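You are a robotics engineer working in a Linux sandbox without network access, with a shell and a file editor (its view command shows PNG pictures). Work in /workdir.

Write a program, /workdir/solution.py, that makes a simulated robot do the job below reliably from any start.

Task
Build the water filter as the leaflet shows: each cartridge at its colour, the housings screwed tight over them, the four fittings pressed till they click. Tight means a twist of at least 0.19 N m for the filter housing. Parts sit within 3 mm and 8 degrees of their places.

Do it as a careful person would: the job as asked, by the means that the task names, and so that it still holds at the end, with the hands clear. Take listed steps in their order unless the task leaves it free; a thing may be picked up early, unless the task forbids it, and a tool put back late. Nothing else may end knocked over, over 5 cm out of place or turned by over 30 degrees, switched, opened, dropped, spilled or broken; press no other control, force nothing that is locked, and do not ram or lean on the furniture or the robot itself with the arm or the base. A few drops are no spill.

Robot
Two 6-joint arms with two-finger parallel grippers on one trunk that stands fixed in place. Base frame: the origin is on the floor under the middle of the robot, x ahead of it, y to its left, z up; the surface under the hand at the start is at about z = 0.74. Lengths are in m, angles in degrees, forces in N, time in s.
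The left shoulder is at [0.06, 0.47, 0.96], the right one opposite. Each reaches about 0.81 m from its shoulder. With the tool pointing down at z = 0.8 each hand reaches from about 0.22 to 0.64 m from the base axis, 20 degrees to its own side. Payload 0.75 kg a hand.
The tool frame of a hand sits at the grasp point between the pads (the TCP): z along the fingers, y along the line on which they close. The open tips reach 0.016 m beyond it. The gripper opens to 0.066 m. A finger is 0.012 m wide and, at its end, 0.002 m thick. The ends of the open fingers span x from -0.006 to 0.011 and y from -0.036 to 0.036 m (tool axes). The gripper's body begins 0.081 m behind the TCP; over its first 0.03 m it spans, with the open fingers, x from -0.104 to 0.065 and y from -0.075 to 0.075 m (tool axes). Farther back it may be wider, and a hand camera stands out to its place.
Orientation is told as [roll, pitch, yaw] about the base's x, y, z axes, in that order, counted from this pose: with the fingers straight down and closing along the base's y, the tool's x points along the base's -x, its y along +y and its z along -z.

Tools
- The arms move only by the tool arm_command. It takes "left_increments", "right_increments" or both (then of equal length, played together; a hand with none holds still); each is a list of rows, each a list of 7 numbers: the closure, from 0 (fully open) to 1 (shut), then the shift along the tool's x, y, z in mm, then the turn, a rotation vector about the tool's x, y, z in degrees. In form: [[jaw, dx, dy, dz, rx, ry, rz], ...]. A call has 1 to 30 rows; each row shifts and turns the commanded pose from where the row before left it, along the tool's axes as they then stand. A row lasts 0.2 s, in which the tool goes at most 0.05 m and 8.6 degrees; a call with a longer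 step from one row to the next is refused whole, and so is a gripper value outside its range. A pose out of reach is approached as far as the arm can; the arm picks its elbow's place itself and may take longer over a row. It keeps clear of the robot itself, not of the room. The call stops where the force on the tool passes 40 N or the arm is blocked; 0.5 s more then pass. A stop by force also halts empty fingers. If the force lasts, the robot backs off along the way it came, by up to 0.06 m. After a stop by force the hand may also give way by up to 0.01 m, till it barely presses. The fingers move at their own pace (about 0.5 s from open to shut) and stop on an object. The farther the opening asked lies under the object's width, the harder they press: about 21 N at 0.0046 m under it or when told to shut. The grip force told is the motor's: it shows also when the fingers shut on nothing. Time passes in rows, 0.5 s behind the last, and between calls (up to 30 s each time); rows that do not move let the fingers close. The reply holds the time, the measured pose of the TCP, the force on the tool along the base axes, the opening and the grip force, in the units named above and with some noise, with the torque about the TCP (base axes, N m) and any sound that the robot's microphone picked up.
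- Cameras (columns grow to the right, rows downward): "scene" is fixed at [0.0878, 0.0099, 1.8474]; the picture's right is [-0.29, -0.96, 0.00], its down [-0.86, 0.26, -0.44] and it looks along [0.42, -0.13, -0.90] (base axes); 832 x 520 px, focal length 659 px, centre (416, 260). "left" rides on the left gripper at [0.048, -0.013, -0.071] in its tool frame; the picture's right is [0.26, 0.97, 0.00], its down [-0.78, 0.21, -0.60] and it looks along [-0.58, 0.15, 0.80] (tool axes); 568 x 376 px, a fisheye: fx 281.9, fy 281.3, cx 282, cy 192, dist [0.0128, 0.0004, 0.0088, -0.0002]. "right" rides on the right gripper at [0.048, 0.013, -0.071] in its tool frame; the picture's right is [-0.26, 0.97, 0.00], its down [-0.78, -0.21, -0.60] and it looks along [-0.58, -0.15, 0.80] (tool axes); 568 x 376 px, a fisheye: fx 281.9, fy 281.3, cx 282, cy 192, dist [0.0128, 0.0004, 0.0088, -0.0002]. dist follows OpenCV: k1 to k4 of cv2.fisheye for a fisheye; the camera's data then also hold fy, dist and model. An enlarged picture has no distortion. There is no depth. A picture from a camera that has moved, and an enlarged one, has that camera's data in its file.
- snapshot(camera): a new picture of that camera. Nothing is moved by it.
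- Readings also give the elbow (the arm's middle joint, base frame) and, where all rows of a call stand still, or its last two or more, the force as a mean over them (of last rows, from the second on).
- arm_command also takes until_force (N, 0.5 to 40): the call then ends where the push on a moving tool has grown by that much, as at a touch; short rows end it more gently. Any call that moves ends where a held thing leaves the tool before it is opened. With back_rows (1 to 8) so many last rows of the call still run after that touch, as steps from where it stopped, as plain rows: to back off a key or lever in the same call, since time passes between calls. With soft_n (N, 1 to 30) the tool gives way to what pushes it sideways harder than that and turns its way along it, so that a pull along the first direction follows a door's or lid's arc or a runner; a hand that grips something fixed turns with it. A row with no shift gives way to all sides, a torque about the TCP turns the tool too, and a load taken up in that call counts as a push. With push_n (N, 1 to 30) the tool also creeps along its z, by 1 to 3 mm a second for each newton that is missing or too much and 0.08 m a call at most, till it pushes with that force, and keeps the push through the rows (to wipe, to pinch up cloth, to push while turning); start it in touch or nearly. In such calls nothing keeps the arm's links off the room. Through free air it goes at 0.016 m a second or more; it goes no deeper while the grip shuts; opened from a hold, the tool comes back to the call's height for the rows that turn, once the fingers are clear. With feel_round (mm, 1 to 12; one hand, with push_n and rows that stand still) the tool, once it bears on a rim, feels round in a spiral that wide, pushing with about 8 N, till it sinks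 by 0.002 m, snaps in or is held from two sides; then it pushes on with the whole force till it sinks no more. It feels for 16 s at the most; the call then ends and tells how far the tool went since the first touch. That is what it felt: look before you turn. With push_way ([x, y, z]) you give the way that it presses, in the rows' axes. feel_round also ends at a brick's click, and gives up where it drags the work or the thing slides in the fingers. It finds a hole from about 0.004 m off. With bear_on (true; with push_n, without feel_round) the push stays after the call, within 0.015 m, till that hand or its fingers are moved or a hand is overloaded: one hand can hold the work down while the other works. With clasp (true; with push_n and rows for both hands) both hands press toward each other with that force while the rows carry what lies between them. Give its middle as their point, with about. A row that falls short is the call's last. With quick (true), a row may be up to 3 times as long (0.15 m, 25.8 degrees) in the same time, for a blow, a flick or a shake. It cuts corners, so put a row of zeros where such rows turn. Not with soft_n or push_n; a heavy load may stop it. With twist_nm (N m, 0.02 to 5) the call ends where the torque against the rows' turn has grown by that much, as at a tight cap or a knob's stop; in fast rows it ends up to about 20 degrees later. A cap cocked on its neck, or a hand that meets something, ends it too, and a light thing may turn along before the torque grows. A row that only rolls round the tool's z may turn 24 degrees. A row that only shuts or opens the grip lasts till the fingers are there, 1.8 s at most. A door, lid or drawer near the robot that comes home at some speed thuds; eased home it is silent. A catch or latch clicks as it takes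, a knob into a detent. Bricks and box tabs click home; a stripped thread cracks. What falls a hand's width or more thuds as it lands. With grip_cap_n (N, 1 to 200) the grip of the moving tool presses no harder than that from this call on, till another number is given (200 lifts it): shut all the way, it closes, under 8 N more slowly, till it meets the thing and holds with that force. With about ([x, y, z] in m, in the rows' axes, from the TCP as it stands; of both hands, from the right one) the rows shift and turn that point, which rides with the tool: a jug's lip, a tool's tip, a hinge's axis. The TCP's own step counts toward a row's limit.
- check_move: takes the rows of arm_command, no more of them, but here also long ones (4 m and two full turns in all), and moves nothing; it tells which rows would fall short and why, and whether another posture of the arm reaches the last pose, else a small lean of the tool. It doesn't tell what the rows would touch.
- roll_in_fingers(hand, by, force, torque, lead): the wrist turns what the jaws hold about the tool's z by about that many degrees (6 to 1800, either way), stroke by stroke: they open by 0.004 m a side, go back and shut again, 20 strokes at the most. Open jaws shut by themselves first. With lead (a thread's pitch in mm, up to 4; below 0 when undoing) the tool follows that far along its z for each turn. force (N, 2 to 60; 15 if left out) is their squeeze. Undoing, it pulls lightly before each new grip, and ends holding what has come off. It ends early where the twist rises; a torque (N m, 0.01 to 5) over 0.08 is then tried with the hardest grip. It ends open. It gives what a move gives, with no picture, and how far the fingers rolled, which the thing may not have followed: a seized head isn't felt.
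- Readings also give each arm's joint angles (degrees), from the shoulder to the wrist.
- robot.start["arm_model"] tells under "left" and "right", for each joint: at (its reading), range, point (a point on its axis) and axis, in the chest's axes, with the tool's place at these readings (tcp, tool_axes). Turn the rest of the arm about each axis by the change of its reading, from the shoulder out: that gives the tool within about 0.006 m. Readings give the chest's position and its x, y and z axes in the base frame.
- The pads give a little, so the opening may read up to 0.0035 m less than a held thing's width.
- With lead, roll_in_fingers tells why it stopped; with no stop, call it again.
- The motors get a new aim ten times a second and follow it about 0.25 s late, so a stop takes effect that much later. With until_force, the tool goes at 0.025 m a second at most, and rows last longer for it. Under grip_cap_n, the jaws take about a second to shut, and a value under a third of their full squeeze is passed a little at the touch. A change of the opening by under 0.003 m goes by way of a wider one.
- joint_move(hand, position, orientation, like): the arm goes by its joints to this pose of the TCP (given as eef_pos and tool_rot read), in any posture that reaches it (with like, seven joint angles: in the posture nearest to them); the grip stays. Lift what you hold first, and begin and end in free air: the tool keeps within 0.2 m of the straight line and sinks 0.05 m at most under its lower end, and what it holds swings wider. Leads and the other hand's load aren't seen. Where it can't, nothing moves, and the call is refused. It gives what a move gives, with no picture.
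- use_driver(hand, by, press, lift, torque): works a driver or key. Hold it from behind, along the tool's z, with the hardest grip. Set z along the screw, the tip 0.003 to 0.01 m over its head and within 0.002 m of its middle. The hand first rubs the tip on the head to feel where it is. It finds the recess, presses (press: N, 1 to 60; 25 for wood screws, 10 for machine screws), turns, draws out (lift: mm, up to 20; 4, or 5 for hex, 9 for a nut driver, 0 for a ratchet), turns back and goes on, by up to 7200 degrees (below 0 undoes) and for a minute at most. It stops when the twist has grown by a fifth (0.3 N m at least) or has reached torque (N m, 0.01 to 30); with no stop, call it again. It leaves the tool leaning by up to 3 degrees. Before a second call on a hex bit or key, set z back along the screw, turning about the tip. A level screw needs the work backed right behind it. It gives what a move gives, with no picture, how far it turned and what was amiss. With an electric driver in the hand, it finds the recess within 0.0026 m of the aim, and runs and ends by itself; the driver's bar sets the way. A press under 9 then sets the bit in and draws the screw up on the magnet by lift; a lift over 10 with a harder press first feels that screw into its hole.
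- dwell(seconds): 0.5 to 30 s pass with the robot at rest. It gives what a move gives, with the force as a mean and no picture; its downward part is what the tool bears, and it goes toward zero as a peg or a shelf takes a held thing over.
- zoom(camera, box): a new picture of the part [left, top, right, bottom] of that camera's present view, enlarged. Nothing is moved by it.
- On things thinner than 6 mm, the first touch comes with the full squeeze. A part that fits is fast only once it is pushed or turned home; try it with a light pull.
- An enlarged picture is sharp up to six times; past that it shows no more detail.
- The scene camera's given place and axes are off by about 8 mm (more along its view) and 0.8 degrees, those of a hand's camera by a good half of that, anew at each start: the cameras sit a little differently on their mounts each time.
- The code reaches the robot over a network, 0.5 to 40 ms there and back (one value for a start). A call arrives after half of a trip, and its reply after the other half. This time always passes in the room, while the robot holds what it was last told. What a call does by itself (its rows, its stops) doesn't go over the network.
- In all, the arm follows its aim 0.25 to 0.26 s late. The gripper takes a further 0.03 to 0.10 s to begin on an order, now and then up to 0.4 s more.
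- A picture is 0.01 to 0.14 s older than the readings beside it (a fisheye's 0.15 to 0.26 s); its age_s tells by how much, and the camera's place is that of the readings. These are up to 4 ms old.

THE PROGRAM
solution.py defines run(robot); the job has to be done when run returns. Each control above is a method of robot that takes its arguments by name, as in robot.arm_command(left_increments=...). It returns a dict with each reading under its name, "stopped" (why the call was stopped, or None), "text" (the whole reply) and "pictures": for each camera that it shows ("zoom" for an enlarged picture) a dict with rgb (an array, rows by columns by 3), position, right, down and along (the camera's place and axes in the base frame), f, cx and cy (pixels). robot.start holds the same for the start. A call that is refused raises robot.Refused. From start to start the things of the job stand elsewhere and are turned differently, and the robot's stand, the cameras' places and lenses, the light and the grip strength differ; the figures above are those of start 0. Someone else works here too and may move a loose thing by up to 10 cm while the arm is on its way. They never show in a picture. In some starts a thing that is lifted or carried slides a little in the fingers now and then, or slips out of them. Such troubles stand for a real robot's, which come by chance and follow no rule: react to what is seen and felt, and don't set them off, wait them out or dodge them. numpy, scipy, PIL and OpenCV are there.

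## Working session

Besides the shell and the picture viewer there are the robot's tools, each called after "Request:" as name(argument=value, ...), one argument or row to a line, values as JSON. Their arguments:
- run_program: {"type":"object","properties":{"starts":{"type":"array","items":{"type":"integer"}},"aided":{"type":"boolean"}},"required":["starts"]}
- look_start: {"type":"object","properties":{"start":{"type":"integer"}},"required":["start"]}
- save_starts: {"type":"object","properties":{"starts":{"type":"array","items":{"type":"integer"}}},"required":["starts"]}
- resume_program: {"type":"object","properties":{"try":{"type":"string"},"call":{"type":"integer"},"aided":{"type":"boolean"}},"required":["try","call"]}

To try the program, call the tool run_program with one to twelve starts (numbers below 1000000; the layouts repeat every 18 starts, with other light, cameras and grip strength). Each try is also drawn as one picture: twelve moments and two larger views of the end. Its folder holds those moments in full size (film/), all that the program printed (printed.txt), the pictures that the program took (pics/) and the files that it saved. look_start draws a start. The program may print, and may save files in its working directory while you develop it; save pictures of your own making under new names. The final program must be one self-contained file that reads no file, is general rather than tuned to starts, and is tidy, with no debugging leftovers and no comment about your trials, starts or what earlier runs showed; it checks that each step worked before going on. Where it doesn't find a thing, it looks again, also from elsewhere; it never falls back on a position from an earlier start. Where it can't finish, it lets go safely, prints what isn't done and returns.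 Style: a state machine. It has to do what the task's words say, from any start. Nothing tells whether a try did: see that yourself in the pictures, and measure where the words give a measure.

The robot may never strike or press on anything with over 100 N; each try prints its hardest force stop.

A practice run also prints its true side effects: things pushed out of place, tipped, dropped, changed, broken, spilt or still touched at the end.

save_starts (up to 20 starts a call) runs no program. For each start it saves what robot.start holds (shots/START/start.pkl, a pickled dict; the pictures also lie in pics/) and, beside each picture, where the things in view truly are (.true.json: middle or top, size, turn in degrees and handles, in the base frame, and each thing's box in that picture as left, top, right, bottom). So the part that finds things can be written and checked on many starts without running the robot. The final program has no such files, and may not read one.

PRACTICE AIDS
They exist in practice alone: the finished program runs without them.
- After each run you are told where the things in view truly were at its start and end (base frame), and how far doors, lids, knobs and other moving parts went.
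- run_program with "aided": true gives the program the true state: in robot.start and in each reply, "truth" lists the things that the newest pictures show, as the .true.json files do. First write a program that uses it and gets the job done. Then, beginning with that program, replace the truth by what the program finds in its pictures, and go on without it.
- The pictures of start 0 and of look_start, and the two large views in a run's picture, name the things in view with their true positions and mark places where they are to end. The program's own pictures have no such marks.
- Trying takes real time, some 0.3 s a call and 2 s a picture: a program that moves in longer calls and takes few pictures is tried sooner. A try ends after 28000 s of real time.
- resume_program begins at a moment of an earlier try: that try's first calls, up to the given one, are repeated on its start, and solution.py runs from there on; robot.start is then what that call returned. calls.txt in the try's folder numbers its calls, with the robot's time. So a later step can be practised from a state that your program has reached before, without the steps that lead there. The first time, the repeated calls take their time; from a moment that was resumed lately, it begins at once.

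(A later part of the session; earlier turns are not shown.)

View /workdir/pics/a.png

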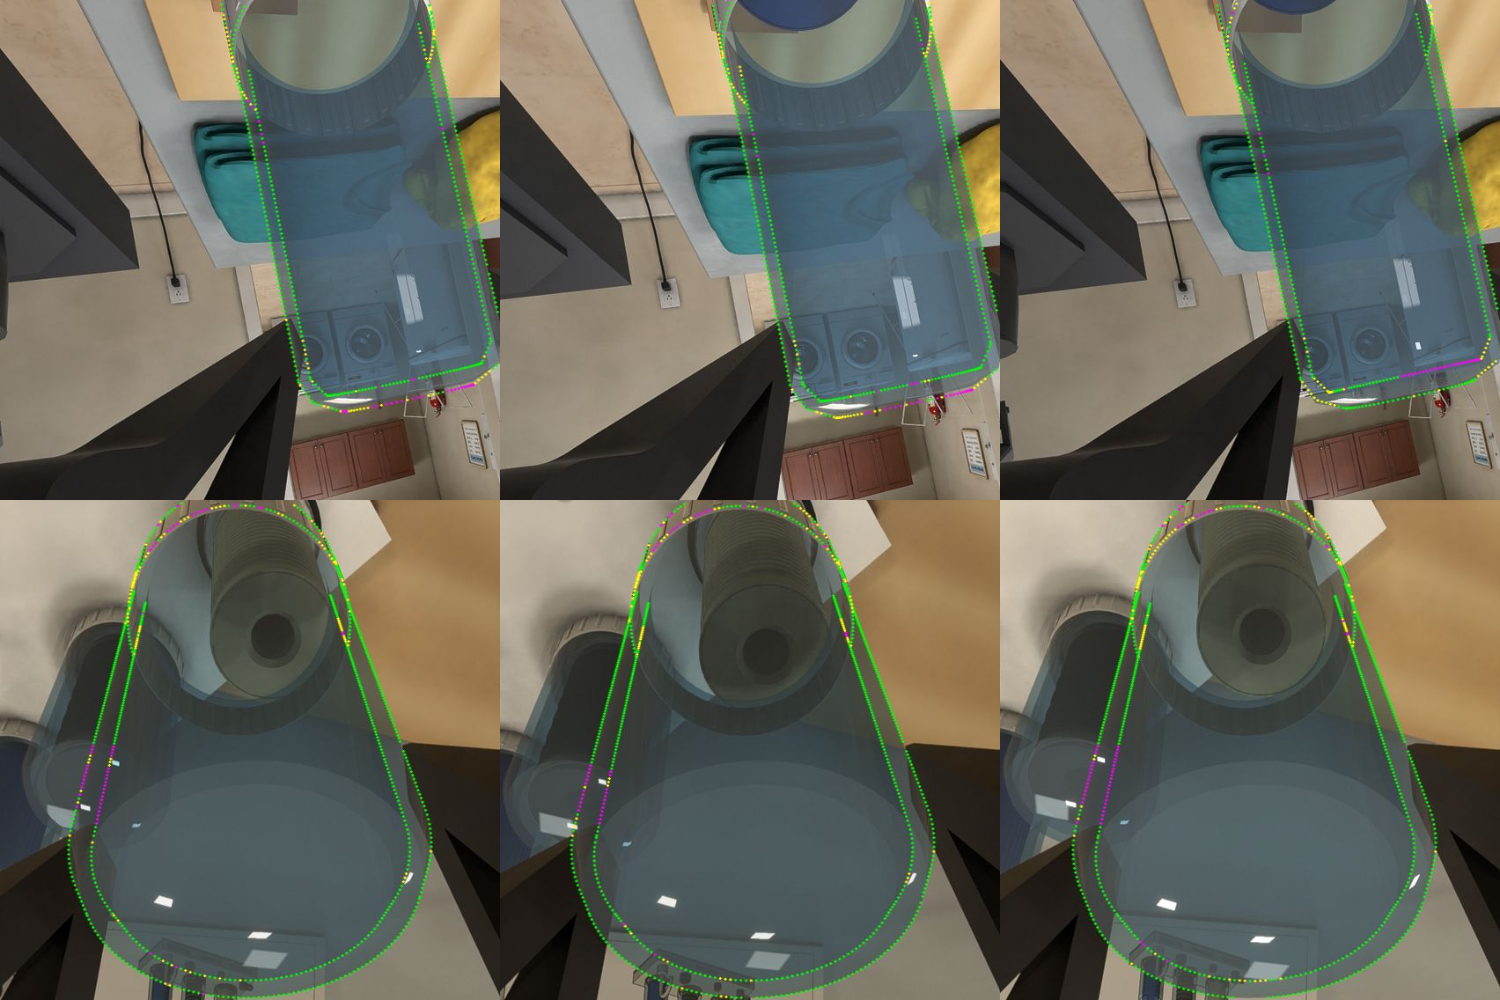

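```bash
cd /workdir; wc -l src/*
```

```text
   135 src/a_geometry.py
   131 src/b_shape.py
   253 src/c_vision.py
   114 src/d_parts.py
    94 src/e_belief.py
   282 src/f_arm.py
   395 src/g_world.py
   462 src/h_plan.py
    99 src/h_slide.py
   356 src/i_skills.py
   334 src/j_job.py
  2655 total
```

```bash
cd /workdir; cat src/i_skills.py
```

```text
# ------------------------------------------------------------------------------------ skills

NUDGED = (spread(0.5 * MM, 0.1 * MM, 0.05 * DEG, 0.2 * DEG), spread(8 * MM, 1 * MM, 0.3 * DEG, 3 * DEG))
SLID = [np.diag([*np.array(slip) * MM, *np.array(swing) * DEG])          # in the fingers, about the pinch
        for slip, swing in (((0.8, 0.4, 0.8), (1, 2, 1)), ((5, 1, 5), (6, 10, 6)), ((7, 1, 7), (10, 35, 10)))]
LOOSE_THREAD = 930 * DEG        # so far a housing turns freely
TIGHT, JAMMED = 0.37, 0.62      # N m, as read with the wrist's own friction


class Setback(Exception):
    """Something did not work out; the job looks again and goes on from what it sees."""


def cube(centre, half):
    return centre + np.vstack([np.eye(3), -np.eye(3)]) * half


class Skills:
    """What the arms can do."""

    def __init__(self, world, planner):
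        self.world, self.planner = world, planner

    # -- getting about

    def go(self, arm, posture):
        """Takes the arm to a posture through free air."""
        if not arm.aim_known:
            arm.reset_aim()
        path = self.planner.route(arm, posture)
        if path is None:
            raise Setback("no free way for the arm")
        if not arm.follow(path, rest=1):
            raise Setback("the arm was stopped on its way")
        if np.abs(arm.angles - posture).max() > 8 * DEG:
            arm.command([], rest=5)
            if np.abs(arm.angles - posture).max() > 8 * DEG:
                arm.aim, arm.aim_known = arm.readings, False
                raise Setback("the arm did not arrive")

    def park(self, arm):
        """Takes the arm to its side, out of the scene camera's view."""
        posture = np.array([72 if arm.side == "left" else -72, -18, 102, 0, 96, 0]) * DEG
        if np.abs(arm.angles - posture).max() > 0.2:
            self.go(arm, posture)
            arm.aim_known = False

    def nearest_arm(self, point):
        return min(self.world.arms, key=lambda arm: norm(point - arm.shoulder))

    def call(self, arm):
        """Makes room for this arm; the first time, it learns where its fingers and camera truly are."""
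        world = self.world
        for other in world.arms:
            if other is not arm:
                self.park(other)
        if arm.calibrated:
            return
        earlier = []
        for _ in range(3):
            posture = self.planner.viewpoint(arm, world.base.middle, 0.22, earlier)
            if posture is None:
                break
            earlier.append(posture)
            self.go(arm, posture)
            self.see_fingers(arm)
            view = arm.look(world.base.points)
            if world.measure(view, world.base, 3) is False:
                self.find_base(view)
            world.take_white(view)
        arm.calibrated = True

    # -- looking

    def see_fingers(self, arm):
        view = arm.look(apply(arm.pose, [(0, 0.05, -0.02), (0, -0.05, -0.02), (0, 0, 0.03)]))
        self.world.measure(view, self.world.fingers[arm], 3, fitter=Fitter(view, [(finger_edges(arm.gap), np.eye(4))], np.zeros(3)))

    def find_again(self, view, thing):
        if self.world.track(view, thing, NUDGED) is False:
            thing.known = False
            raise Setback(f"the {thing.kind.name} is not where it was")

    def find_base(self, view):
        self.find_again(view, self.world.base)

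    def aim_camera(self, point, distance):
        """Brings the nearer hand camera to bear on a point; returns its arm, or None."""
        arm = self.nearest_arm(point)
        self.call(arm)
        posture = self.planner.viewpoint(arm, point, distance, [arm.angles])
        if posture is not None:
            self.go(arm, posture)
            return arm
        return None

    def see_loose(self, arm, thing):
        world = self.world
        view = arm.look(cube(thing.middle, thing.radius + 0.02))
        doubts = [world.rest_doubt(thing, thing.pose, across, across / thing.radius) for across in (0.7 * MM, 6 * MM)]
        if world.track(view, thing, [0.4 * doubts[0], doubts[1]]) is False:
            thing.known = False
            world.mirages.append((thing.kind, thing.middle))
            raise Setback(f"the {thing.kind.name} is not where it was")

    def study(self, thing):
        """Takes a closer look at a loose part, from a new side."""
        arm = self.aim_camera(thing.middle, 0.13 + thing.radius)
        if arm is not None:
            self.see_loose(arm, thing)

    def check_hold(self, leg):
        arm, thing = leg.arm, leg.thing
        if arm.gap < 4 * MM:
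            arm.held, thing.known = None, False
            thing.pass_to(None)
            raise Setback(f"the {thing.kind.name} slipped out of the fingers")

    def see_held(self, leg, view):
        self.check_hold(leg)
        thing = leg.thing
        to_middle = twist_map(PINCH, apply(thing.local, thing.pivot), np.eye(3))
        return self.world.track(view, thing, [to_middle @ doubt for doubt in SLID])

    def see_stop(self, leg):
        """Measures what is held against what it is to go on or in."""
        arm, stop = leg.arm, leg.stop
        view = arm.look(np.vstack([leg.thing.points, cube(stop.pose[:3, 3], 0.06 if stop.support else 0.0)]))
        if stop.support is not None:
            self.find_again(view, stop.support)
        self.see_held(leg, view)

    def see_seated(self, arm, thing):
        view = arm.look(np.vstack([thing.points, cube(thing.pose[:3, 3], 0.06)]))
        self.find_base(view)
        return self.world.track(view, thing, (spread(1 * MM, tilt=2 * DEG), spread(5 * MM, tilt=8 * DEG)))

    # -- picking

    def take_hold(self, arm, tool, width, name):
        """Comes down to the tool pose and shuts the fingers on something of this width."""
        arm.settle(raised(tool, 0.018), 3 * MM, PINCH, 1)
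        arm.line(tool, 0.006)
        arm.settle(tool, 1.5 * MM, PINCH, 2)
        if norm(apply(arm.pose, PINCH) - apply(tool, PINCH)) < 6 * MM:
            arm.grip(0)
            if abs(arm.gap + 1.5 * MM - width) < 4.5 * MM:
                return
        self.planner.barred.append((arm, tool))
        self.let_go(arm, width)
        raise Setback(f"the fingers missed the {name}")

    def let_go(self, arm, width):
        arm.grip(opening_for(width))
        arm.held = None
        arm.line(raised(arm.pose, HOVER), 0.012, rest=1)

    def pick(self, leg):
        arm, thing, planner = leg.arm, leg.thing, self.planner
        self.call(arm)
        arm.jaw = 1 - opening_for(leg.width) / OPEN
        height = HOVER if np.isfinite(planner.strain(arm, (thing.pose @ leg.grasp)[None], (HOVER,))) else 0.025
        self.go(arm, arm.solve(raised(thing.pose @ leg.grasp, height)))
        for above in (height, 0.018):
            if above < height:
                arm.settle(raised(thing.pose @ leg.grasp, height), 5 * MM, PINCH, 1)
                arm.line(raised(thing.pose @ leg.grasp, above), 0.012, rest=1)
            self.see_loose(arm, thing)
            tool = thing.pose @ leg.grasp
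            if planner.tool_costs(arm, raised(tool, GRAZE + 1 * MM)[None], leg.width, planner.obstacles(thing), 0.02, True)[0] == np.inf:
                raise Setback(f"the {thing.kind.name} needs another grasp")
        leg.origin = Stop(None, thing.pose, 0.0)
        self.take_hold(arm, tool, leg.width, thing.kind.name)
        arm.held = thing
        thing.pass_to(arm)
        self.centre_in_hand(leg)
        arm.line(raised(arm.pose, height), 0.012, rest=1)
        if not self.see_held(leg, arm.look(thing.points)):
            planner.barred.append((arm, tool))

    @staticmethod
    def centre_in_hand(leg):
        """Shutting the fingers has pushed the part into line with them."""
        thing, planned = leg.thing, inverse(leg.grasp)
        change = twist_between(thing.local, planned, PINCH) * (0, 1, 0, 0.7, 0, 0.7)
        thing.local = moved(thing.local, change, PINCH)
        thing.loosen(np.diag([0.7 * MM, 0.7 * MM, 0.7 * MM, 3 * DEG, 2.5 * DEG, 3 * DEG]))

    # -- putting

    def bring(self, leg):
        """Brings the held part over its stop and lines it up there."""
        arm, thing = leg.arm, leg.thing
        for height in (0.022, 0.022, 0.005) if leg.stop.depth else (0.022,):
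            stop = self.planner.fit_stop(leg, [leg.stop])
            if stop is None:
                leg.failures += 1
                raise Setback(f"the {thing.kind.name} can't be put there as it is held")
            leg.stop = stop
            tool = raised(stop.pose, stop.depth + height) @ inverse(thing.local)
            distance, angle = gap_between(arm.pose, tool)
            if distance > 0.035 or angle > 12 * DEG:
                self.go(arm, arm.solve(tool))
            elif distance > 3 * MM or angle > 1.5 * DEG:
                arm.line(tool, 0.006, rest=1)
            else:
                continue
            self.see_stop(leg)

    @staticmethod
    def height_over(leg):
        thing, stop = leg.thing, leg.stop
        return (inverse(stop.pose) @ thing.pose)[2, 3] if stop.support else thing.middle[2] - apply(stop.pose, thing.pivot)[2]

    def lower(self, leg, aside):
        """Lowers the part onto or into its stop; returns how far above its place it stays."""
        arm, thing, stop = leg.arm, leg.thing, leg.stop
        rest = shift(aside) @ stop.pose @ inverse(thing.local)
        arm.settle(raised(rest, self.height_over(leg)), (0.7 if stop.depth else 4) * MM, thing.local[:3, 3], 2)
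        stages = [(stop.depth - 0.006, 0.003), (min(stop.depth - 0.006, 0.008), 0.01), (-0.004, 0.004)]
        for height, step in stages if stop.depth else [(-0.003, 0.005)]:
            if self.height_over(leg) > height + 1 * MM:
                arm.line(raised(rest, height), step, free=False)
                if self.height_over(leg) > max(height, 0) + 4.5 * MM:
                    break
        return self.height_over(leg)

    def put(self, leg):
        """Sets the held part in its stop, and keeps hold of it."""
        arm, thing = leg.arm, leg.thing
        for attempt in range(6):
            self.bring(leg)
            stop = leg.stop
            aside = 1.3 * MM * (attempt > 1) * rot_z(attempt * np.pi / 2) @ unit((thing.middle - arm.camera.pose[:3, 3]) * (1, 1, 0))
            if self.lower(leg, aside) < 7 * MM or not stop.depth:
                return self.check_hold(leg)
            arm.line(raised(arm.pose, stop.depth + 0.012 - self.height_over(leg)), 0.006, rest=1)
            thing.loosen(spread(1 * MM, tilt=2 * DEG))
            self.see_stop(leg)
        leg.failures += 1
        raise Setback(f"the {thing.kind.name} does not go in")

    @staticmethod
    def press(leg):
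        """Presses straight down till it clicks."""
        for force in (6, 11, 17, 24, 32):
            if not leg.arm.clicked:
                leg.arm.push(-UP * force, leg.thing.pose[:3, 3])

    def leave(self, leg):
        """Eases off, lets go of the part and draws back."""
        arm, thing, base = leg.arm, leg.thing, self.world.base
        arm.push(-UP * 1.5, thing.pose[:3, 3] if leg.stop.depth else thing.middle, rows=2)
        thing.pass_to(base if leg.stop.support is base else None)
        self.let_go(arm, leg.width)

    # -- screwing

    def screw_tool(self, stroke, azimuth):
        return self.world.base.pose @ self.planner.screw_grasp(stroke.place, stroke.lean, azimuth)

    def see_boss(self, stroke):
        self.find_base(stroke.arm.look(cube(apply(self.world.base.pose, np.array([*stroke.place, 0]) * MM), 0.11)))

    def span(self, stroke):
        """Brings the open fingers round the top of a housing."""
        arm = stroke.arm
        self.call(arm)
        arm.jaw = 0.0
        self.go(arm, arm.solve(raised(self.screw_tool(stroke, stroke.at), 0.035)))
        self.see_boss(stroke)
        arm.settle(raised(self.screw_tool(stroke, stroke.at), 0.035), 3 * MM, PINCH, 1)
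        arm.line(self.screw_tool(stroke, stroke.at), 0.009)

    def swing(self, stroke, azimuth, **options):
        """Turns the hand about the housing's axis to this azimuth."""
        arm = stroke.arm
        azimuths = np.linspace(stroke.at, azimuth, int(abs(azimuth - stroke.at) / (7 * DEG)) + 2)
        postures = np.array([arm.solve(self.screw_tool(stroke, each)) for each in azimuths])
        if stroke.lean:
            arrived = arm.follow(postures[1:], careful=True, **options)
        else:
            arrived = arm.roll(stroke.at - azimuth, **options)
        stroke.at = azimuth if arrived else azimuths[norm(postures - arm.angles).argmin()]
        return arrived

    def turn(self, stroke, loose):
        """One stroke, brisk for this angle and then by feel.  Returns the angle and whether the twist ended it."""
        arm, torque, firm = stroke.arm, 0.0, False
        if not arm.aim_known:
            arm.reset_aim()
        if stroke.at - stroke.last < 15 * DEG:
            self.swing(stroke, stroke.first)
            self.see_boss(stroke)
        arm.settle(self.screw_tool(stroke, stroke.at), 2 * MM, PINCH, 2)
        arm.grip(0)
        if abs(arm.gap - 53 * MM) > 4 * MM:
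            self.let_go(arm, OPEN)
            raise Setback("the fingers missed the housing")
        begin = stroke.at
        if not stroke.lean:
            arm.push(-UP * 3, arm.pose[:3, 3], rows=1)
        while stroke.at > stroke.last and not firm:
            brisk = (loose or 0) - (begin - stroke.at)
            if brisk > 20 * DEG:
                arrived = self.swing(stroke, max(stroke.last, stroke.at - brisk), twist_nm=0.7 if stroke.lean else 0.4)
            else:
                gently = torque > 0.16 or (loose is None and stroke.at == begin)
                arrived = self.swing(stroke, max(stroke.last, stroke.at - (5 if gently else 13) * DEG))
            torque = arm.twist / np.cos(stroke.lean)
            firm = not arrived or torque > (JAMMED if brisk > 20 * DEG and stroke.lean else TIGHT)
        arm.grip(OPEN)
        return begin - stroke.at, firm and (torque > TIGHT or brisk > 20 * DEG)

    # -- sliding the board

    def see_block(self, hold):
        block = apply(self.world.board.pose @ hold.grasp, PINCH)
        self.find_again(hold.arm.look(cube(block, 0.08)), self.world.board)

    def slide(self, slide):
        """Takes the board by its blocks with both hands and slides it."""
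        board, riders, holding = self.world.board, self.world.riders()[1:], []
        arms = [hold.arm for hold in slide.holds]
        for arm in arms[::-1]:
            if not arm.calibrated:
                self.call(arm)
        try:
            for hold in slide.holds:
                hold.arm.jaw = 1 - opening_for(hold.width) / OPEN
                self.go(hold.arm, hold.arm.solve(raised(board.pose @ hold.grasp, HOVER)))
                self.see_block(hold)
                hold.arm.settle(raised(board.pose @ hold.grasp, HOVER), 5 * MM, PINCH, 1)
                self.take_hold(hold.arm, board.pose @ hold.grasp, hold.width, "block")
                holding.append(hold)
            before = np.mean([apply(arm.pose, PINCH) for arm in arms], 0)
            count = int(norm(slide.move) / 0.005) + 1
            drive({arm: arm.aims(arm.straight(shift(slide.move) @ arm.pose, count), True) for arm in arms}, rest=2)
            move = (np.mean([apply(arm.pose, PINCH) for arm in arms], 0) - before) * (1, 1, 0)
        finally:
            for hold in holding:
                hold.arm.push(UP * 0.1, apply(hold.arm.pose, PINCH), rows=1)
            for hold in holding:
                self.let_go(hold.arm, hold.width)
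        for thing in riders:
            thing.pass_to(board)
        board.local = shift(move) @ board.local
        board.loosen(spread(2 * MM, 0.2 * MM, 0.1 * DEG, 0.5 * DEG))
        try:
            for hold in slide.holds:
                self.see_block(hold)
        finally:
            for thing in riders:
                thing.pass_to(None)
```

```bash
cd /workdir; cat src/j_job.py src/h_slide.py
```

```text
# ----------------------------------------------------------------------------- state machine

HOME = 0.035                # so near to where it stood the board is to end


@dataclass(eq=False)
class Step:
    """One thing to be done; steps of one stage may be taken in any order."""
    stage: int
    kind: Kind
    seat: Seat
    thing: Thing = None     # the part, once it sits in this place
    turned: float = 0.0     # how far a housing has been screwed on
    firm: bool = False      # whether the twist ended the last stroke
    proofs: int = 0         # fresh grips in a row that could hardly turn it
    done: bool = False


class Job:
    """Each state is a method that returns the next state, or None at the end."""

    PATIENCE = 14           # setbacks and legs that one step may take

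    def __init__(self, robot):
        self.world = World(robot)
        self.planner = Planner(self.world)
        self.mover = Mover(self.world, self.planner)
        self.skills = Skills(self.world, self.planner)
        self.steps = [Step(0, kind, seat) for kind, seat in CARTRIDGE_SEATS.items()]
        self.steps += [Step(1, HOUSING, seat) for seat in HOUSING_SEATS]
        self.steps += [Step(2 + number, kind, seat) for number, (kind, seat) in enumerate(FITTING_SEATS.items())]
        self.step = self.leg = self.slide = self.stroke = self.board_home = None
        self.efforts, self.slides, self.inspections, self.ready = 0, 0, 0, False
        self.put_aside, self.searched, self.hidden = [], [], []

    def run(self, state):
        while state is not None:
            try:
                state = state()
            except (Setback, self.world.robot.Refused) as trouble:
                print(f"Setback: {trouble}.")
                self.efforts += 1
                state = self.choose if self.efforts < self.PATIENCE + 6 else self.report

    def holding(self):
        return self.leg is not None and self.leg.arm.held is not None

    def loose(self, kind=None):
        return [part for part in self.world.parts if part.parent is None and kind in (None, part.kind)]

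    def missing(self):
        """The loose parts to look for; one that a search has failed to find can wait till its turn."""
        kinds = [step.kind for step in self.due()] if self.ready else []
        return [part for part in self.loose() if not part.known and (part.kind in kinds or part not in self.hidden)]

    def seat_of(self, part):
        return next(step.seat for step in self.steps if step.kind is part.kind)

    def due(self):
        """The steps that may be taken now; of the housings, the farthest comes first."""
        left = [step for step in self.steps if not step.done]
        due = [step for step in left if step.thing is not None] or [step for step in left if step.stage == left[0].stage]
        if due and due[0].kind is HOUSING:
            places = [apply(self.world.base.pose, step.seat.pose[:3, 3]) for step in due]
            return [due[np.argmax([norm(place - self.skills.nearest_arm(place).shoulder) for place in places])]]
        return due

    # -- finding things

    def look_round(self):
        """Clears the view and finds everything whose place isn't known."""
        world = self.world
        for arm in world.arms:
            self.skills.park(arm)
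        world.survey()
        if not (world.base.known and world.board.known):
            raise Setback("the base or its board is not to be seen")
        return self.search if self.missing() and not self.holding() else self.choose

    def search(self):
        """Looks with the hand cameras, in one more place, for parts that the scene camera doesn't show."""
        world, missing = self.world, self.missing()
        spots = [apply(world.board.pose, (x, y, 0)) for x in (-0.38, -0.19, 0, 0.19, 0.38) for y in (-0.14, 0.02, 0.18)]
        left = [number for number in range(len(spots)) if number not in self.searched]
        if not missing:
            self.searched = []
            return self.plan
        if not left:
            self.searched, self.hidden = [], missing
            self.efforts += 3
            raise Setback(f"the {missing[0].kind.name} is not to be found")
        self.searched.append(min(left, key=lambda number: norm(spots[number] - missing[0].middle)))
        spot = spots[self.searched[-1]]
        arm = self.skills.aim_camera(spot, 0.24)
        if arm is not None:
            view = arm.look(cube(spot, 0.15))
            for part in missing:
                world.find(view, part, spot)
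        return self.search

    # -- deciding

    def choose(self):
        """Checks that things still are where they were."""
        world = self.world
        if self.holding():
            self.skills.check_hold(self.leg)
            self.leg.failures += 1
            if self.leg.failures > 2 or self.efforts >= self.PATIENCE:
                return self.set_down
            return self.put if world.base.known else self.look_round
        if self.efforts >= self.PATIENCE or (world.base.known and not self.due()):
            return self.inspect
        if world.base.known:
            world.refresh()
        return self.plan if world.base.known and world.board.known and not self.missing() else self.look_round

    def plan(self):
        """Plans the next leg of the job."""
        due = self.due()
        if not due:
            return self.choose
        if not self.ready:
            return self.make_room
        if due[0].thing is not None:
            self.step = due[0]
            return self.screw
        choices = [(step, part) for step in due for part in self.loose(step.kind) if part.known]
        legs = [(leg, step) for step, part in choices for leg in [self.best_leg(part, step.seat)] if leg is not None]
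        if legs:
            self.leg, self.step = min(legs, key=lambda entry: entry[0].cost)
            return self.pick
        step, part = choices[self.efforts % len(choices)]
        if self.efforts % 2 and self.neighbour_aside(part, part.middle, apply(self.world.base.pose, step.seat.pose[:3, 3])):
            return self.pick
        self.ready = self.efforts != 4
        self.skills.study(part)
        raise Setback(f"no way to take the {part.kind.name}")

    def best_leg(self, part, seat):
        """A cartridge that lies may be stood up on either end."""
        leg = self.planner.next_leg(part, seat)
        if part.kind in CARTRIDGE_SEATS and part.pose[2, 2] < 0.7:
            flip = frame(UPSIDE_DOWN, 2 * part.pivot)
            part.local = part.local @ flip
            other = self.planner.next_leg(part, seat)
            if other is not None and (leg is None or other.cost < leg.cost):
                return other
            part.local = part.local @ flip
        return leg

    def aside(self, part, keep_out, move):
        """Plans to put a part out of the way, three times at the most; returns whether there is such a leg."""
        if self.put_aside.count(part) > 2:
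            return False
        self.put_aside.append(part)
        self.leg = self.planner.leg_aside(part, self.seat_of(part), keep_out, move)
        if self.leg is None and self.put_aside.count(part) == 1:
            self.skills.study(part)
        return self.leg is not None

    def neighbour_aside(self, spared, *places):
        """Plans to take the nearest other loose part away from these places."""
        keep_out = [Shape().lathe([(0, 100), (200, 100)], np.append(place[:2], TABLE) / MM) for place in places]
        near = [(part.distance(np.array(places)).min(), part) for part in self.loose() if part.known and part is not spared]
        return any(self.aside(part, keep_out, np.zeros(3)) for gap, part in sorted(near, key=lambda entry: entry[0]) if gap < 0.11)

    def make_room(self):
        """Before the work: the base within easy reach, and the small parts clear of it."""
        world = self.world
        self.skills.call(self.skills.nearest_arm(world.base.middle))
        if self.board_home is None:
            self.board_home = world.board.middle
        fixed = [part for part in world.parts if self.put_aside.count(part) > 2]
        self.slide = self.mover.nearer(fixed) if self.slides < 2 and self.efforts < 10 else None
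        if self.slide and self.slide.blockers:
            spaces = self.mover.hand_spaces(self.slide)
            return self.pick if self.aside(self.slide.blockers[0], spaces, self.slide.move) else self.make_room
        if self.slide:
            return self.move_board
        for part in self.loose() if self.efforts < 10 else []:
            if part.known and part.kind in FITTING_SEATS and self.planner.is_crowded(part, np.zeros(3)) and self.aside(part, [], np.zeros(3)):
                return self.pick
        self.ready, self.efforts = True, 5 * any(step.done for step in self.steps)
        return self.choose

    # -- acting

    def move_board(self):
        self.skills.slide(self.slide)
        self.slides += 1
        return self.look_round

    def pick(self):
        self.skills.pick(self.leg)
        return self.put

    def put(self):
        self.leg.arm.clicked = False
        self.skills.put(self.leg)
        return self.seat if self.leg.stop.support is self.world.base else self.release

    def set_down(self):
        """Puts down a part that can't go where it was meant to."""
        leg, planner = self.leg, self.planner
        stop = planner.fit_stop(leg, planner.level_stops(leg.thing, planner.obstacles(leg.thing)) + [leg.origin])
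        if stop is not None and leg.failures < 6:
            leg.stop = stop
            self.skills.put(leg)
        return self.release

    def release(self):
        """Leaves a part at a stop on its way."""
        leg = self.leg
        self.efforts += 1
        self.skills.leave(leg)
        leg.thing.pass_to(None)
        leg.thing.loosen(spread(1 * MM, tilt=3 * DEG))
        self.skills.see_loose(leg.arm, leg.thing)
        return self.choose

    def seat(self):
        """Leaves a part on the base, a fitting pressed home, and checks how it sits."""
        leg, step, part = self.leg, self.step, self.leg.thing
        if step.kind in FITTING_SEATS:
            self.skills.press(leg)
        self.skills.leave(leg)
        step.thing = part
        try:
            seen = self.skills.see_seated(leg.arm, part)
        except Setback:
            seen = None
        if not self.sits_well(step, seen) or (step.kind in FITTING_SEATS and not leg.arm.clicked):
            step.thing = None
            part.pass_to(None)
            raise Setback(f"the {part.kind.name} does not sit in its place")
        part.put(step.seat.pose, spread(0.5 * MM, tilt=0.5 * DEG), self.world.base)
        if step.kind is not HOUSING:
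            step.done, self.efforts = True, 0
        return self.choose

    @staticmethod
    def sits_well(step, seen):
        miss = inverse(step.seat.pose) @ step.thing.local
        offset = np.abs(apply(miss, step.thing.pivot) - step.thing.pivot)
        turned = not step.kind.round and abs(heading(miss[:3, 0])) > 6.5 * DEG
        near = offset.max() < (10 if step.kind is HOUSING else 6.5) * MM
        return seen is not False and near and miss[2, 2] > np.cos(8 * DEG) and not turned

    def screw(self):
        """Brings a hand to a housing that stands on its thread."""
        place = self.step.seat.place
        inside = [step.thing for step in self.steps if step.seat.place == place]
        self.stroke = self.planner.best_stroke(self.world.base.pose, place, self.planner.obstacles(*inside))
        if self.stroke is None or self.stroke.first - self.stroke.last < 60 * DEG:
            if self.neighbour_aside(None, self.step.thing.middle):
                return self.pick
        if self.stroke is None:
            raise Setback("no room to turn the housing")
        self.skills.span(self.stroke)
        return self.turn

    def turn(self):
        """One stroke.  The housing is tight once fresh grips can hardly turn it; a leaning hand feels less well."""
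        step, needed = self.step, 3 if self.stroke.lean else 1
        angle, step.firm = self.skills.turn(self.stroke, None if step.firm else LOOSE_THREAD - step.turned)
        step.turned += max(angle, 5 * DEG)
        step.proofs = step.proofs + 1 if step.firm and angle < 22 * DEG else 0
        tight = step.proofs >= needed + 3 * (step.turned < LOOSE_THREAD)
        if not tight and step.turned < 2 * LOOSE_THREAD:
            return self.turn
        self.skills.let_go(self.stroke.arm, OPEN)
        if not tight:
            step.thing.pass_to(None)
            step.thing, step.turned, step.firm, step.proofs = None, 0.0, False, 0
            self.efforts += 3
            raise Setback("a housing does not get tight")
        step.thing.local = raised(step.seat.pose, -5.8 * MM)
        step.done, self.efforts = True, 0
        return self.choose

    # -- ending

    def inspect(self):
        """Checks that the fittings still sit in their places; one that doesn't is done again."""
        world, skills = self.world, self.skills
        for arm in world.arms:
            skills.park(arm)
        if self.due() or self.inspections == 2:
            return self.tidy
        self.inspections += 1
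        view = world.close_up(np.vstack([step.thing.points for step in self.steps]))
        skills.find_base(view)
        for step in self.steps:
            if step.kind in FITTING_SEATS and world.is_there(view, step.thing) is False:
                arm = skills.aim_camera(step.thing.middle, 0.13 + step.thing.radius)
                seen = None if arm is None else skills.see_seated(arm, step.thing)
                if not self.sits_well(step, seen):
                    step.thing.pass_to(None)
                    step.thing, step.done = None, False
                    raise Setback(f"the {step.kind.name} has left its place")
        return self.tidy

    def tidy(self):
        """Slides the board back to where it stood, and takes the hands away."""
        world = self.world
        for arm in world.arms:
            self.skills.park(arm)
        if self.board_home is None or not world.base.known:
            return self.report
        if not world.board.known or not world.track(world.close_up(world.board.points), world.board, NUDGED):
            world.find(world.overview(), world.board)
        move = (self.board_home - world.board.middle) * (1, 1, 0)
        self.slide = self.mover.slide(move, world.parts) if world.board.known and norm(move) > HOME and self.slides < 5 else None
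        if self.slide is None:
            return self.report
        self.skills.slide(self.slide)
        self.slides += 1
        return self.tidy

    def report(self):
        if self.holding():
            self.skills.let_go(self.leg.arm, self.leg.width)
        left = [step.kind.name for step in self.steps if not step.done]
        if self.board_home is not None and norm(self.board_home - self.world.board.middle) > HOME:
            left.append("putting the board back")
        print(f"Not done: {', '.join(left)}." if left else "The filter is built.")


def run(robot):
    job = Job(robot)
    job.run(job.look_round)


# -------------------------------------------------------------------------- moving the board

@dataclass
class Hold:
    """One hand's grip on a block of the board."""
    arm: Arm
    grasp: np.ndarray       # the tool's pose in the frame of the board
    width: float


@dataclass
class Slide:
    """Both hands take the board by its blocks and slide it, with all that is on it."""
    move: np.ndarray
    holds: list
    blockers: list          # parts that must be out of the way first
    cost: float


class Mover:
    """Plans slides of the board.  The base is too heavy to carry, but it rides on the board."""

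    LONG_BLOCK = [((x, -105.3), 37.5, azimuth) for x in (-274, -255, -235, -216, -197) for azimuth in (0, 180)]
    SQUARE_BLOCK = [((205.2, -105.5), 51, azimuth) for azimuth in (0, 90, 180, 270)]
    NEAREST = 0.265         # the blocks stay this far ahead, for the hands to clear the trunk

    def __init__(self, world, planner):
        self.world, self.planner = world, planner
        self.hardships = {}

    def hardship(self, move):
        """How hard the job is with the board shifted by so much, and a little reach to spare."""
        base, planner = shift(move + (0.012, 0, 0)) @ self.world.base.pose, self.planner
        key = tuple(base[:2, [0, 3]].round(2).ravel())
        if key not in self.hardships:
            built = planner.assembled(base, HOUSING) + [(TRUNK, np.eye(4))]
            strokes = [planner.best_stroke(base, place, built[:k + 1] + built[k + 2:]) for k, place in enumerate(BOSSES)]
            costs = [np.inf if stroke is None else (stroke.lean > 0) * (130 * DEG / (stroke.first - stroke.last)) ** 2 for stroke in strokes]
            costs += [2 * planner.costs_at(kind, [base @ seat.pose], planner.assembled(base, kind) + built[-1:], 0.04).min()
                      for kind, seat in FITTING_SEATS.items()]
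            self.hardships[key] = np.minimum(costs, 30).sum()
        return self.hardships[key]

    def best_hold(self, arm, grips, move, parts, fees):
        """The hold on a block that costs least, with that cost and the parts that are in its way."""
        world, planner, best = self.world, self.planner, (np.inf, None, [])
        for place, width, azimuth in grips:
            axes = np.array([leaned(azimuth * DEG, lean * DEG) for lean in (0, -15, 15, -30, 30)])
            grasps = np.array([frame(turn, np.array([*place, 8]) * MM - turn @ PINCH) for turn in axes])
            tools = world.board.pose @ grasps
            costs = planner.tool_costs(arm, tools, width * MM, planner.obstacles(*parts), HOVER)
            with world.supposing(move):
                costs += planner.tool_costs(arm, shift(move) @ tools, width * MM, planner.obstacles(*parts), HOVER, True)
            centres, radii, room = gripper_balls(opening_for(width * MM))
            points = np.concatenate([place_points(raised(tools, lift), centres) for lift in (0, 0.02)], 1)
            met = np.array([np.min(part.distance(points) - np.tile(radii + room, 2), 1) < 3 * MM for part in parts]).reshape(-1, len(axes))
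            costs += fees @ met
            k = costs.argmin()
            if costs[k] < best[0]:
                best = costs[k], Hold(arm, grasps[k], width * MM), [part for part, hit in zip(parts, met[:, k]) if hit]
        return best

    def slide(self, move, fixed=()):
        """A slide by so much, or None.  The fixed parts can't be put aside."""
        world, board = self.world, self.world.board
        parts = [part for part in world.parts if part.known and part.parent is None]
        fees = np.array([1000.0 if part in fixed else 1.0 for part in parts])
        holds = [self.best_hold(arm, grips, move, parts, fees) for arm, grips in zip(world.arms, (self.SQUARE_BLOCK, self.LONG_BLOCK))]
        blockers, cost = holds[0][2] + holds[1][2], 2 + 5 * norm(move) + holds[0][0] + holds[1][0]
        for part, fee in zip(parts, fees):
            local = apply(inverse(board.pose), part.points)
            ahead = local[:, 1] * np.sign(move @ board.pose[:3, 1])
            swept = np.any((np.abs(local[:, 0]) < 0.33) & (ahead > 0.168) & (ahead < 0.18 + norm(move)) & (local[:, 2] < 0))
            if part not in blockers and (swept or (part not in fixed and self.planner.is_crowded(part, move))):
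                blockers, cost = blockers + [part], cost + fee
        return Slide(move, [hold for _, hold, _ in holds], blockers, cost) if cost < 1000 else None

    def nearer(self, fixed):
        """The slide toward the robot that pays best, or None."""
        board = self.world.board.pose
        most = min(apply(board, np.array(HOLDERS) * MM)[:, 0].min() - self.NEAREST, 0.11)
        least, best = self.hardship(np.zeros(3)), None
        for length in [length for length in (0.03, 0.06, 0.085) if length < most - 0.01] + [most]:
            move = -unit(board[:3, 1] * (1, 1, 0)) * length
            slide = self.slide(move, fixed) if least > 2.5 and length > 0.02 and self.hardship(move) + 2 < least else None
            if slide is not None and slide.cost + self.hardship(move) < least:
                least, best = slide.cost + self.hardship(move), slide
        return best

    def hand_spaces(self, slide):
        """The room that the hands need on the blocks, as shapes."""
        shapes = []
        for hold in slide.holds:
            centres, radii, _ = gripper_balls(opening_for(hold.width))
            balls = apply(self.world.board.pose @ hold.grasp, centres)[:, None] + radii[:, None, None] * np.vstack([np.eye(3), -np.eye(3)])
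            shapes.append(Shape().hull(balls.reshape(-1, 3) / MM))
        return shapes
```

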